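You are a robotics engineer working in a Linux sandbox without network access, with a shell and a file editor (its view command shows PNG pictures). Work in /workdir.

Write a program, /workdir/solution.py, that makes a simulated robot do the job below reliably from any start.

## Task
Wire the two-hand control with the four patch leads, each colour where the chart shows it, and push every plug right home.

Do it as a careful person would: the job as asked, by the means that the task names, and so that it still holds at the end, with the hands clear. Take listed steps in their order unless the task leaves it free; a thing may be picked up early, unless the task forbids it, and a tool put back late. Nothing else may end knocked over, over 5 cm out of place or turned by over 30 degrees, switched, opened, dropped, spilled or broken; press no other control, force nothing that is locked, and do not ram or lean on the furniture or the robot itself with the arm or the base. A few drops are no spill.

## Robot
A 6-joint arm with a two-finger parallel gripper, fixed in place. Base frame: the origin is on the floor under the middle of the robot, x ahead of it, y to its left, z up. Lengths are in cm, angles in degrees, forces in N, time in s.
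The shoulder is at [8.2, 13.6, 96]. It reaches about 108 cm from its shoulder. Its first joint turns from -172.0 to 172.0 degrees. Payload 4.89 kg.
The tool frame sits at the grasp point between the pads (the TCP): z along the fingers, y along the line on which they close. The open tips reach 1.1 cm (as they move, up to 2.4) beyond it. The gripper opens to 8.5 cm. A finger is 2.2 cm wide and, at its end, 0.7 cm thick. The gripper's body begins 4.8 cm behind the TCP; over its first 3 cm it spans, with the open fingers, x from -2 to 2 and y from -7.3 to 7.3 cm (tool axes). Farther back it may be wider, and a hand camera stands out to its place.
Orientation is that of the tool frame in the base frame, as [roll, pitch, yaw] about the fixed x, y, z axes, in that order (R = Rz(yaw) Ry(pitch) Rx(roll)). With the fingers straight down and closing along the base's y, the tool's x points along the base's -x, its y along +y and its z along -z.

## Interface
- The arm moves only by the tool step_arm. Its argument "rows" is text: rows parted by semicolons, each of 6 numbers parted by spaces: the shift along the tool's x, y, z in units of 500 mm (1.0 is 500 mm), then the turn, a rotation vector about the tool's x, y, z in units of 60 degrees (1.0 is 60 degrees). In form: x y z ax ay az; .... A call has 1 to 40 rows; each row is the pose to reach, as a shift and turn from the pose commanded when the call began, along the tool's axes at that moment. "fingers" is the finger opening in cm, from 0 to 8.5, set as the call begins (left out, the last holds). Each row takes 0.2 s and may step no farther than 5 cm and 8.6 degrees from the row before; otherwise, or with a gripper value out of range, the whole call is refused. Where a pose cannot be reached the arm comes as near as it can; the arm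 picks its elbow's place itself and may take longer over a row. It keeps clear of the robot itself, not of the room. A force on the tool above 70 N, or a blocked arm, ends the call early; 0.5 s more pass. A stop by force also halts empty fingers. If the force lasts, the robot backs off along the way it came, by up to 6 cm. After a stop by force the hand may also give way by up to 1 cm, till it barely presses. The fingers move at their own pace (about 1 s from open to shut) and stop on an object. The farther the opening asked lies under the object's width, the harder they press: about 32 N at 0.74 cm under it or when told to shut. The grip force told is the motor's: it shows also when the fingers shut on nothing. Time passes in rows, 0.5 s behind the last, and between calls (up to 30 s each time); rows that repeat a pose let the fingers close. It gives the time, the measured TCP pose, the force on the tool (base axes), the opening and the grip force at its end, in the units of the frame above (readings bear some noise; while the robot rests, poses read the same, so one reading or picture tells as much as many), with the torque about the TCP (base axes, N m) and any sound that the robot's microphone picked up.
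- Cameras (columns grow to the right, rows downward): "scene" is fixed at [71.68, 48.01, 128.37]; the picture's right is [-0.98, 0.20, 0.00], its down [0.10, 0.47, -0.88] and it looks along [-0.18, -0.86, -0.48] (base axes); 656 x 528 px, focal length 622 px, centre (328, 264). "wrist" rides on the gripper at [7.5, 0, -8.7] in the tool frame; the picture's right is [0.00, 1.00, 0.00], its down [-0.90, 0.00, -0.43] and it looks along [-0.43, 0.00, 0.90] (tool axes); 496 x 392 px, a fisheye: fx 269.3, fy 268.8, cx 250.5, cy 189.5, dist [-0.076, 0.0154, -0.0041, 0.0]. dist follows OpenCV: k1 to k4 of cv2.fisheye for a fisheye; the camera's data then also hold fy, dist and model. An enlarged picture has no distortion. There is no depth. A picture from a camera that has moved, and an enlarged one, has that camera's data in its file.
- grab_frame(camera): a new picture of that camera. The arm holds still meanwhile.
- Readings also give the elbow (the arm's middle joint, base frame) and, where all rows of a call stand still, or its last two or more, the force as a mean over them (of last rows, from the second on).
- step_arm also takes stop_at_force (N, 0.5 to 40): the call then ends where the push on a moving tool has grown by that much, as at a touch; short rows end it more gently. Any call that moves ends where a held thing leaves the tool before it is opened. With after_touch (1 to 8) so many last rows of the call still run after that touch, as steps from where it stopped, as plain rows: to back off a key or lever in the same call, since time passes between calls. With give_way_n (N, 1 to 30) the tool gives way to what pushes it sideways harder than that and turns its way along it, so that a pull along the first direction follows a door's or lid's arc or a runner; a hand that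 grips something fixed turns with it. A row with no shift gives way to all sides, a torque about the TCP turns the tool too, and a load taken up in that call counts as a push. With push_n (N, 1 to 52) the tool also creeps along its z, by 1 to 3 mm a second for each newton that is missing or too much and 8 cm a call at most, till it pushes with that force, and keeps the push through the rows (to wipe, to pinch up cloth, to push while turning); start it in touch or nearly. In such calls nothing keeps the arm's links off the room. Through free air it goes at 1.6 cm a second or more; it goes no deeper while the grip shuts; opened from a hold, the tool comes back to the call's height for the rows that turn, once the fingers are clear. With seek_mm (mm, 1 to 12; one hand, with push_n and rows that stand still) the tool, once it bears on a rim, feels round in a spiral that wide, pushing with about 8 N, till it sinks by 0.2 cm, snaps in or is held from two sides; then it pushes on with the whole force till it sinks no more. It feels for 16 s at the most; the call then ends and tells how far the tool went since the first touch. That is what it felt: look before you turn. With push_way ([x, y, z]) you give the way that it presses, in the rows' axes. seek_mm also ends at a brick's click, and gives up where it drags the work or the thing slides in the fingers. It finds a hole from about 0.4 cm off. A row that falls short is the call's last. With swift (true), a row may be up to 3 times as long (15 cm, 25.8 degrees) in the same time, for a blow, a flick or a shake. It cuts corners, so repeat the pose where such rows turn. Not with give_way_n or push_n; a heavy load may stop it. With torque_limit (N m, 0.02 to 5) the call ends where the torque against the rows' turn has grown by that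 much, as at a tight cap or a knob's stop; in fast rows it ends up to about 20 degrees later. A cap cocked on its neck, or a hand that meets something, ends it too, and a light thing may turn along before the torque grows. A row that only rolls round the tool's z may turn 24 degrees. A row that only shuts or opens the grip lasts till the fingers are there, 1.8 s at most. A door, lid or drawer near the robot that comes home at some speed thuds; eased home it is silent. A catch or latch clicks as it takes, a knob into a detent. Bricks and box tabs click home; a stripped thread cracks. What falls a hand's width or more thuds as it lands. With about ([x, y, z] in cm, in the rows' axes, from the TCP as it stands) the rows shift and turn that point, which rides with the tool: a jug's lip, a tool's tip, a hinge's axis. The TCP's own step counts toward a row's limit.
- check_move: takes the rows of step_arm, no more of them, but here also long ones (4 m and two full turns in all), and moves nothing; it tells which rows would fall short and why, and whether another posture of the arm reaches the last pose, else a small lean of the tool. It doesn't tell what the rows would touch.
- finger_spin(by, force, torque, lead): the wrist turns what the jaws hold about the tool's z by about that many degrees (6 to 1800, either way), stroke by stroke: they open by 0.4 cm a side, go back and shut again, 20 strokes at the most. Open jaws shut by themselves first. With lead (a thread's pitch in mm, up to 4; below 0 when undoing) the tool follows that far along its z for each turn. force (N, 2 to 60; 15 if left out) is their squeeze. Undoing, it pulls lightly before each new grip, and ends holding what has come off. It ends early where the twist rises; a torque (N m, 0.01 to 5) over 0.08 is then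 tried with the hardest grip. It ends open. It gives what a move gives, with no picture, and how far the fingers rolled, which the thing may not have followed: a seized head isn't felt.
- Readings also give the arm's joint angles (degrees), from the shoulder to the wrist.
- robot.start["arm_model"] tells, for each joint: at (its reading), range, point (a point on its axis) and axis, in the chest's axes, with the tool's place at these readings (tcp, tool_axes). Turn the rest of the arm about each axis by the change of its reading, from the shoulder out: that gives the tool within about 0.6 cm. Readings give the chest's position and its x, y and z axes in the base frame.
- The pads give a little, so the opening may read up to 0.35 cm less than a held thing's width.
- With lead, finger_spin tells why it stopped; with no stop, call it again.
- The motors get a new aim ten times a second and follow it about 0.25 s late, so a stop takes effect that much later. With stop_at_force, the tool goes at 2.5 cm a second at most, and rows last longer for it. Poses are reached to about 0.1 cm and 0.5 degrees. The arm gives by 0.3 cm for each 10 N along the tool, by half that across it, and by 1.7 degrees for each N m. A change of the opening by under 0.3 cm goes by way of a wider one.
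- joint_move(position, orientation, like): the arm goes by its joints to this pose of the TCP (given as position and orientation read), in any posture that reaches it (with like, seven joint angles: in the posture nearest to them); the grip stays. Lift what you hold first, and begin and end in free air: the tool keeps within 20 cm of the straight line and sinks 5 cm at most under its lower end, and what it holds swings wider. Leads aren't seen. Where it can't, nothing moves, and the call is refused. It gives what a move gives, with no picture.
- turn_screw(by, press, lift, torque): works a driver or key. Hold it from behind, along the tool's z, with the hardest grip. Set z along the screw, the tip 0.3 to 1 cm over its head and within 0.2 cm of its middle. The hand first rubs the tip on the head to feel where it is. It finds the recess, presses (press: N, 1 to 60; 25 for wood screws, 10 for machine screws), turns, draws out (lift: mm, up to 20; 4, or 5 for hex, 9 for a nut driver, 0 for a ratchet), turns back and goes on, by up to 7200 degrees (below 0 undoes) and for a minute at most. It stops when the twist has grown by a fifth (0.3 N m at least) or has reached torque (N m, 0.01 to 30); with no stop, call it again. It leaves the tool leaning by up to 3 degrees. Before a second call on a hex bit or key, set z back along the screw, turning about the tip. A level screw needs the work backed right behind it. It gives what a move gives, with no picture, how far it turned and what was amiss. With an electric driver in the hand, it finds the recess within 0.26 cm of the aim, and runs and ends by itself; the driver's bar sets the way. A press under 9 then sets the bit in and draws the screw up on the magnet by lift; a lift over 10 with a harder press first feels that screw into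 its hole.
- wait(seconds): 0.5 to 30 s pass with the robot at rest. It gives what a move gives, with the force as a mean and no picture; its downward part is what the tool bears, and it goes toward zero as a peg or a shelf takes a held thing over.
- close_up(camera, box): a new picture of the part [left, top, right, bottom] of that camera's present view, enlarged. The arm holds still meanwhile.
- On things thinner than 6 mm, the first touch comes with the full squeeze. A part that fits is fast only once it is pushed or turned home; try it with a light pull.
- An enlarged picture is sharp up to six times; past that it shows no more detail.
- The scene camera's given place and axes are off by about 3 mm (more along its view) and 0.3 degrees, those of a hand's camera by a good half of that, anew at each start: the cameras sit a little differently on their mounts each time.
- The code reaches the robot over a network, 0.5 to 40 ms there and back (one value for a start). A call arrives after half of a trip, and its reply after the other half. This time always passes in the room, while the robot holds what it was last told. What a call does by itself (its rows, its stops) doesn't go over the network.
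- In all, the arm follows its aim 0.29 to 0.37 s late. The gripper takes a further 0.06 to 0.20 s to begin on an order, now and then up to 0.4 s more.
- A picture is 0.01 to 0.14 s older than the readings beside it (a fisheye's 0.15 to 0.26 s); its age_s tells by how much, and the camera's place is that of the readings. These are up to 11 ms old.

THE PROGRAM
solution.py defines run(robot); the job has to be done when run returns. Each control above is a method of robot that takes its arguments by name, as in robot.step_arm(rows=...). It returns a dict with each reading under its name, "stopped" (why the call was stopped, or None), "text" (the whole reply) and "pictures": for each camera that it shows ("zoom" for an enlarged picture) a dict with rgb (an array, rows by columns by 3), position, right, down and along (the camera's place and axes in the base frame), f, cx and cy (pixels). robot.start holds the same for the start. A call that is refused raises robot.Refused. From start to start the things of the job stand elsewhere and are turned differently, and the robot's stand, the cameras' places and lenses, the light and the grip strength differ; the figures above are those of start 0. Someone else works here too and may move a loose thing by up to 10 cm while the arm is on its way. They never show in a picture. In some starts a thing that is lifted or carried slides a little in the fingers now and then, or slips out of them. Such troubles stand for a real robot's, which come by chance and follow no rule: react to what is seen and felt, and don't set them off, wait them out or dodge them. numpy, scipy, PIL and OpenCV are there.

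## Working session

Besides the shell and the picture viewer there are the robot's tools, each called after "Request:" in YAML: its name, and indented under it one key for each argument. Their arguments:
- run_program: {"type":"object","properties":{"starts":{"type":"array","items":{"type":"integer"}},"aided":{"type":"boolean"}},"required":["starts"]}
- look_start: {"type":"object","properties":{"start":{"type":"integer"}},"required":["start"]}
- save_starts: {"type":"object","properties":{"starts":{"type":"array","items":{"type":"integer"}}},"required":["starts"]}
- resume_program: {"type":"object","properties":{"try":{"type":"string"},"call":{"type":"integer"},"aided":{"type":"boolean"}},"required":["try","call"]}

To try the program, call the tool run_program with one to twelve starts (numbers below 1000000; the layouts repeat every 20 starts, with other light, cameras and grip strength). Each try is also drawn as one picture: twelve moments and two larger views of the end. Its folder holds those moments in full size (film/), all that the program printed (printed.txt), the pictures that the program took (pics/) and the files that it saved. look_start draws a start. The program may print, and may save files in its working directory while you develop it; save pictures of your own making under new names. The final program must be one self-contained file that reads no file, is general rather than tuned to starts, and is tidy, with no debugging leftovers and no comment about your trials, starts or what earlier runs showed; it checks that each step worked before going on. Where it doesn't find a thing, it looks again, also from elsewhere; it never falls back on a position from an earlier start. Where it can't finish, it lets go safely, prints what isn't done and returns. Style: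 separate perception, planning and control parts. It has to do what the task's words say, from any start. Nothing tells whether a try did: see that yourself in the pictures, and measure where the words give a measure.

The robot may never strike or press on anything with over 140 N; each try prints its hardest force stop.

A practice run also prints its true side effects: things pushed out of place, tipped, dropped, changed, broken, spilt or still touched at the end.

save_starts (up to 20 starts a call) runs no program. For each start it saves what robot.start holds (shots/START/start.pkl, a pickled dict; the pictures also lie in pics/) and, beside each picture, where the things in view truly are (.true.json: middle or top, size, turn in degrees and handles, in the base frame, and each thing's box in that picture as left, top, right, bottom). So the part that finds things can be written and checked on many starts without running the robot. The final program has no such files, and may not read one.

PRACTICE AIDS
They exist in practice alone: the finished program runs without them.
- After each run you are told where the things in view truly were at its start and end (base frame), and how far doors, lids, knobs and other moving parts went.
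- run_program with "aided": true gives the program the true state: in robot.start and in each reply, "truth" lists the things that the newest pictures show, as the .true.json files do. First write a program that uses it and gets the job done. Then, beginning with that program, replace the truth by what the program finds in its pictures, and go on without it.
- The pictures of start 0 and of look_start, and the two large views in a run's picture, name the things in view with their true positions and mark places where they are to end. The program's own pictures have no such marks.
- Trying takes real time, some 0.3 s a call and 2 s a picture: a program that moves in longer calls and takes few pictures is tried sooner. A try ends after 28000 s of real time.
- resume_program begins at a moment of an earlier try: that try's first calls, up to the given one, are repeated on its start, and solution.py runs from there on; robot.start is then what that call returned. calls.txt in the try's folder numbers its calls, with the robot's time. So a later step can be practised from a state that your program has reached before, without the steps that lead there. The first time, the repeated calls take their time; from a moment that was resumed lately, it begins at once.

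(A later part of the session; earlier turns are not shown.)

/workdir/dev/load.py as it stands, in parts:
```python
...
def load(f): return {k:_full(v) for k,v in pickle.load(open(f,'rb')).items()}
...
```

View /workdir/v/ends_025.png

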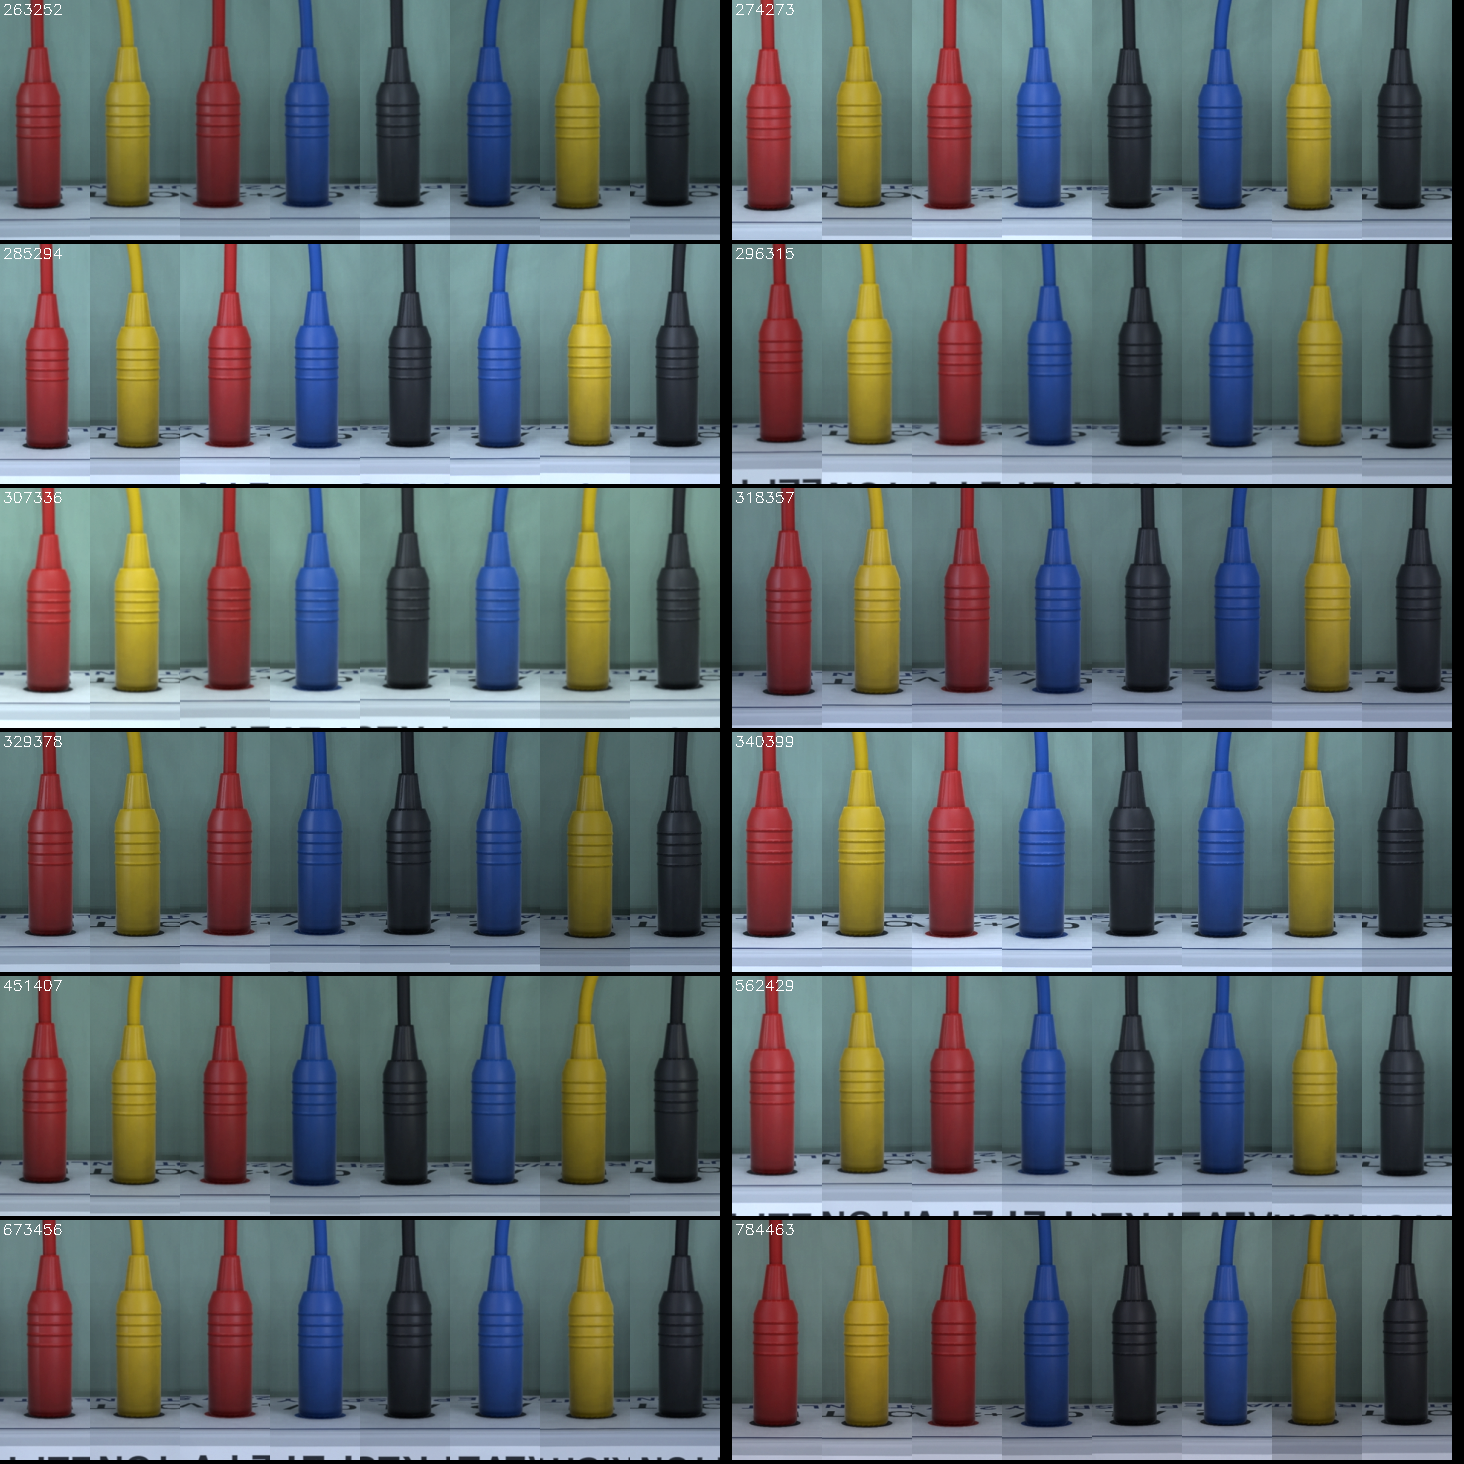

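View /workdir/v/last_frames.png

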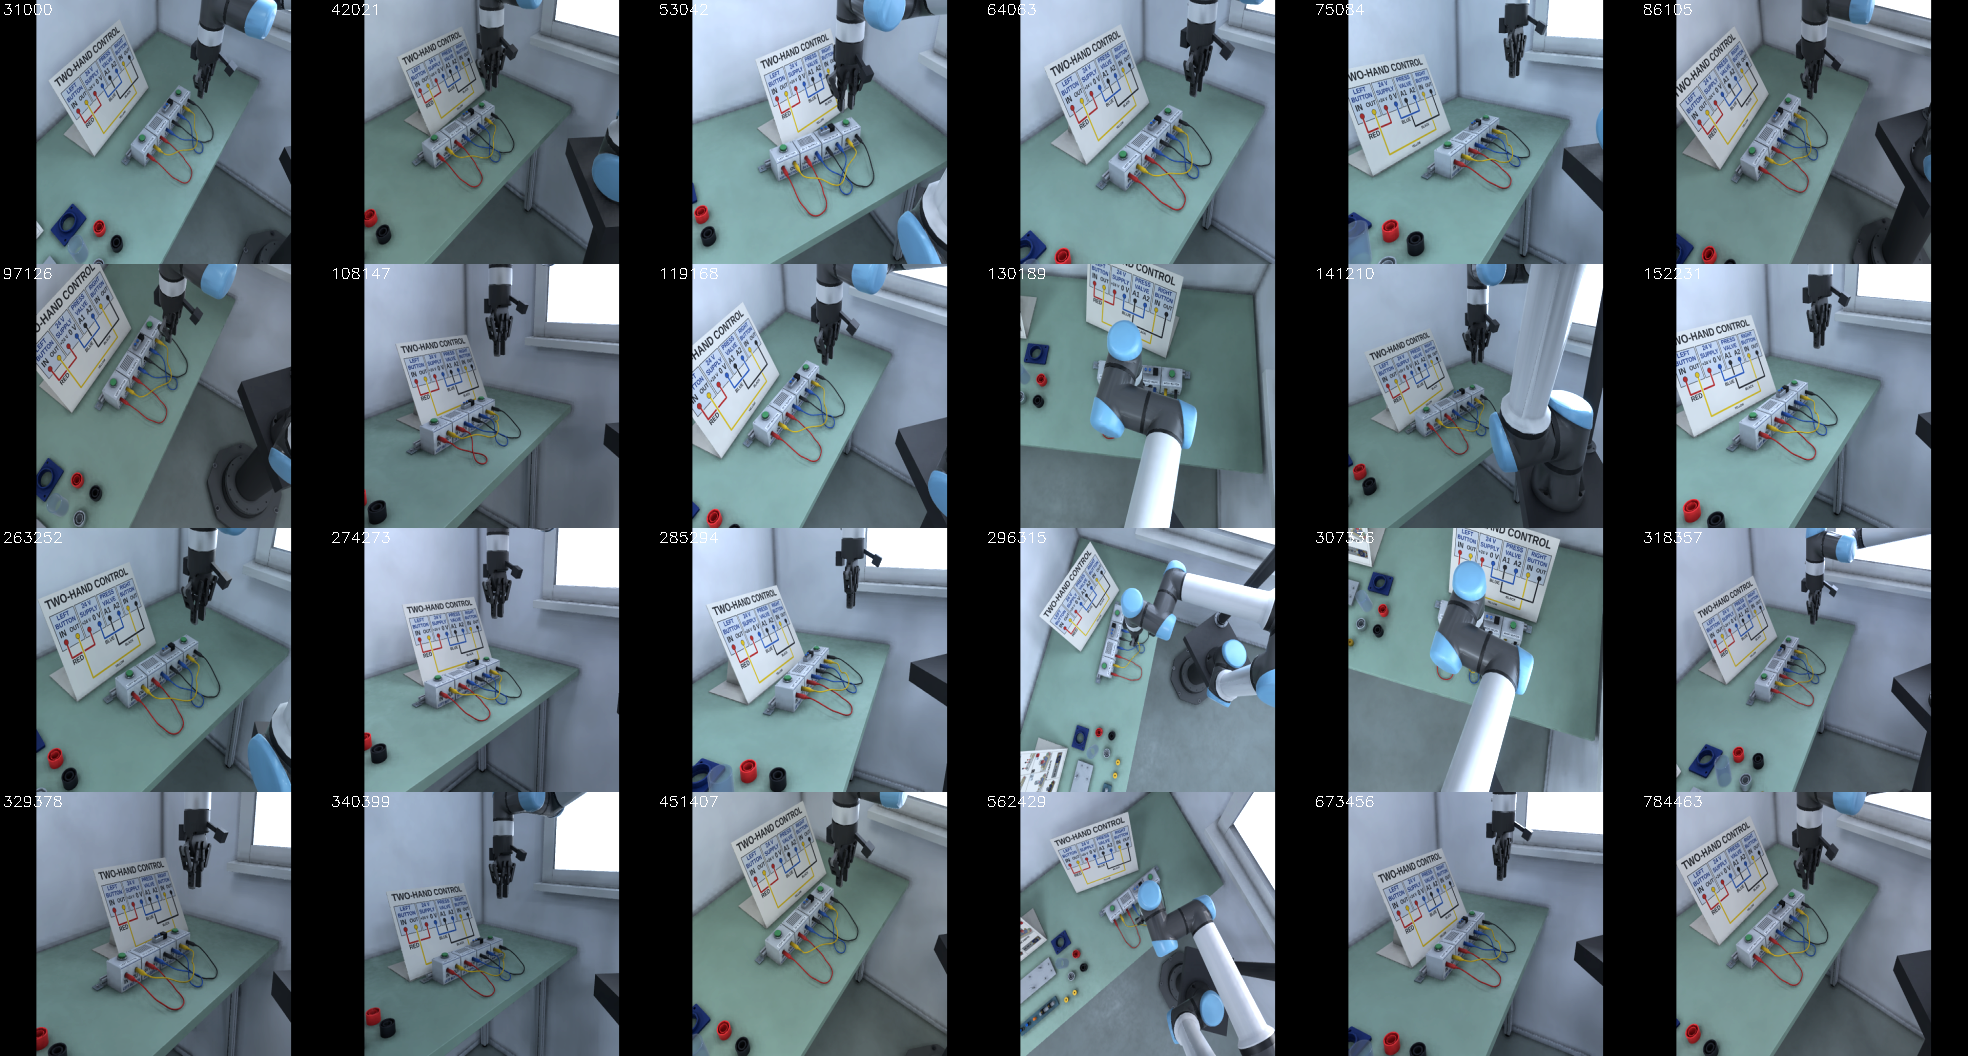

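```bash
cd /workdir; python3 - <<'E'
import glob,json,numpy as np
for d in sorted(glob.glob('/workdir/runs/02[45]_*'),key=lambda d:int(d.split('start')[-1])):
    s=''
    for f in sorted(glob.glob(d+'/pics/*_zoom.json'))[5:]:
        j=json.load(open(f)); z=j['position'][2]-74
        s+= 'I' if abs(z-25.2)<0.5 and j['along'][2]<-0.985 else 's' if z>18.5 else 'A' if z>14.2 else 'p'
    print(d.split('start')[-1].rjust(7),'picks',s.count('p'),'aims',s.count('A'),'inspections',s.count('I'),s if (s.count('p')+s.count('A'),s.count('I'))!=(16,16) else '')
E
```

```text
  31000 picks 8 aims 8 inspections 16 
  42021 picks 8 aims 8 inspections 16 
  53042 picks 8 aims 8 inspections 16 
  64063 picks 8 aims 8 inspections 16 
  75084 picks 8 aims 8 inspections 16 
  86105 picks 8 aims 8 inspections 16 
  97126 picks 9 aims 7 inspections 15 sspAIsspAIsspAIssppIsspAIsspAIsspAIsspAIsIIIIIII
 108147 picks 9 aims 9 inspections 18 sspAIssIAAIsspAIsspAIsspAIssssppIsspAIsspAIsspAIIIIIIIII
 119168 picks 8 aims 8 inspections 16 
 130189 picks 8 aims 8 inspections 16 
 141210 picks 8 aims 8 inspections 16 
 152231 picks 10 aims 7 inspections 16 sspAIsspAIsspAIsspAIsspppIsspAIsspAIsspAIIIIIIIII
 263252 picks 8 aims 8 inspections 16 
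 274273 picks 8 aims 8 inspections 16 
 285294 picks 8 aims 8 inspections 16 
 296315 picks 8 aims 8 inspections 16 
 307336 picks 8 aims 8 inspections 16 
 318357 picks 8 aims 8 inspections 16 
 329378 picks 8 aims 8 inspections 16 
 340399 picks 9 aims 7 inspections 16 
 451407 picks 10 aims 6 inspections 16 
 562429 picks 8 aims 8 inspections 16 
 673456 picks 8 aims 8 inspections 16 
 784463 picks 8 aims 8 inspections 16 
```

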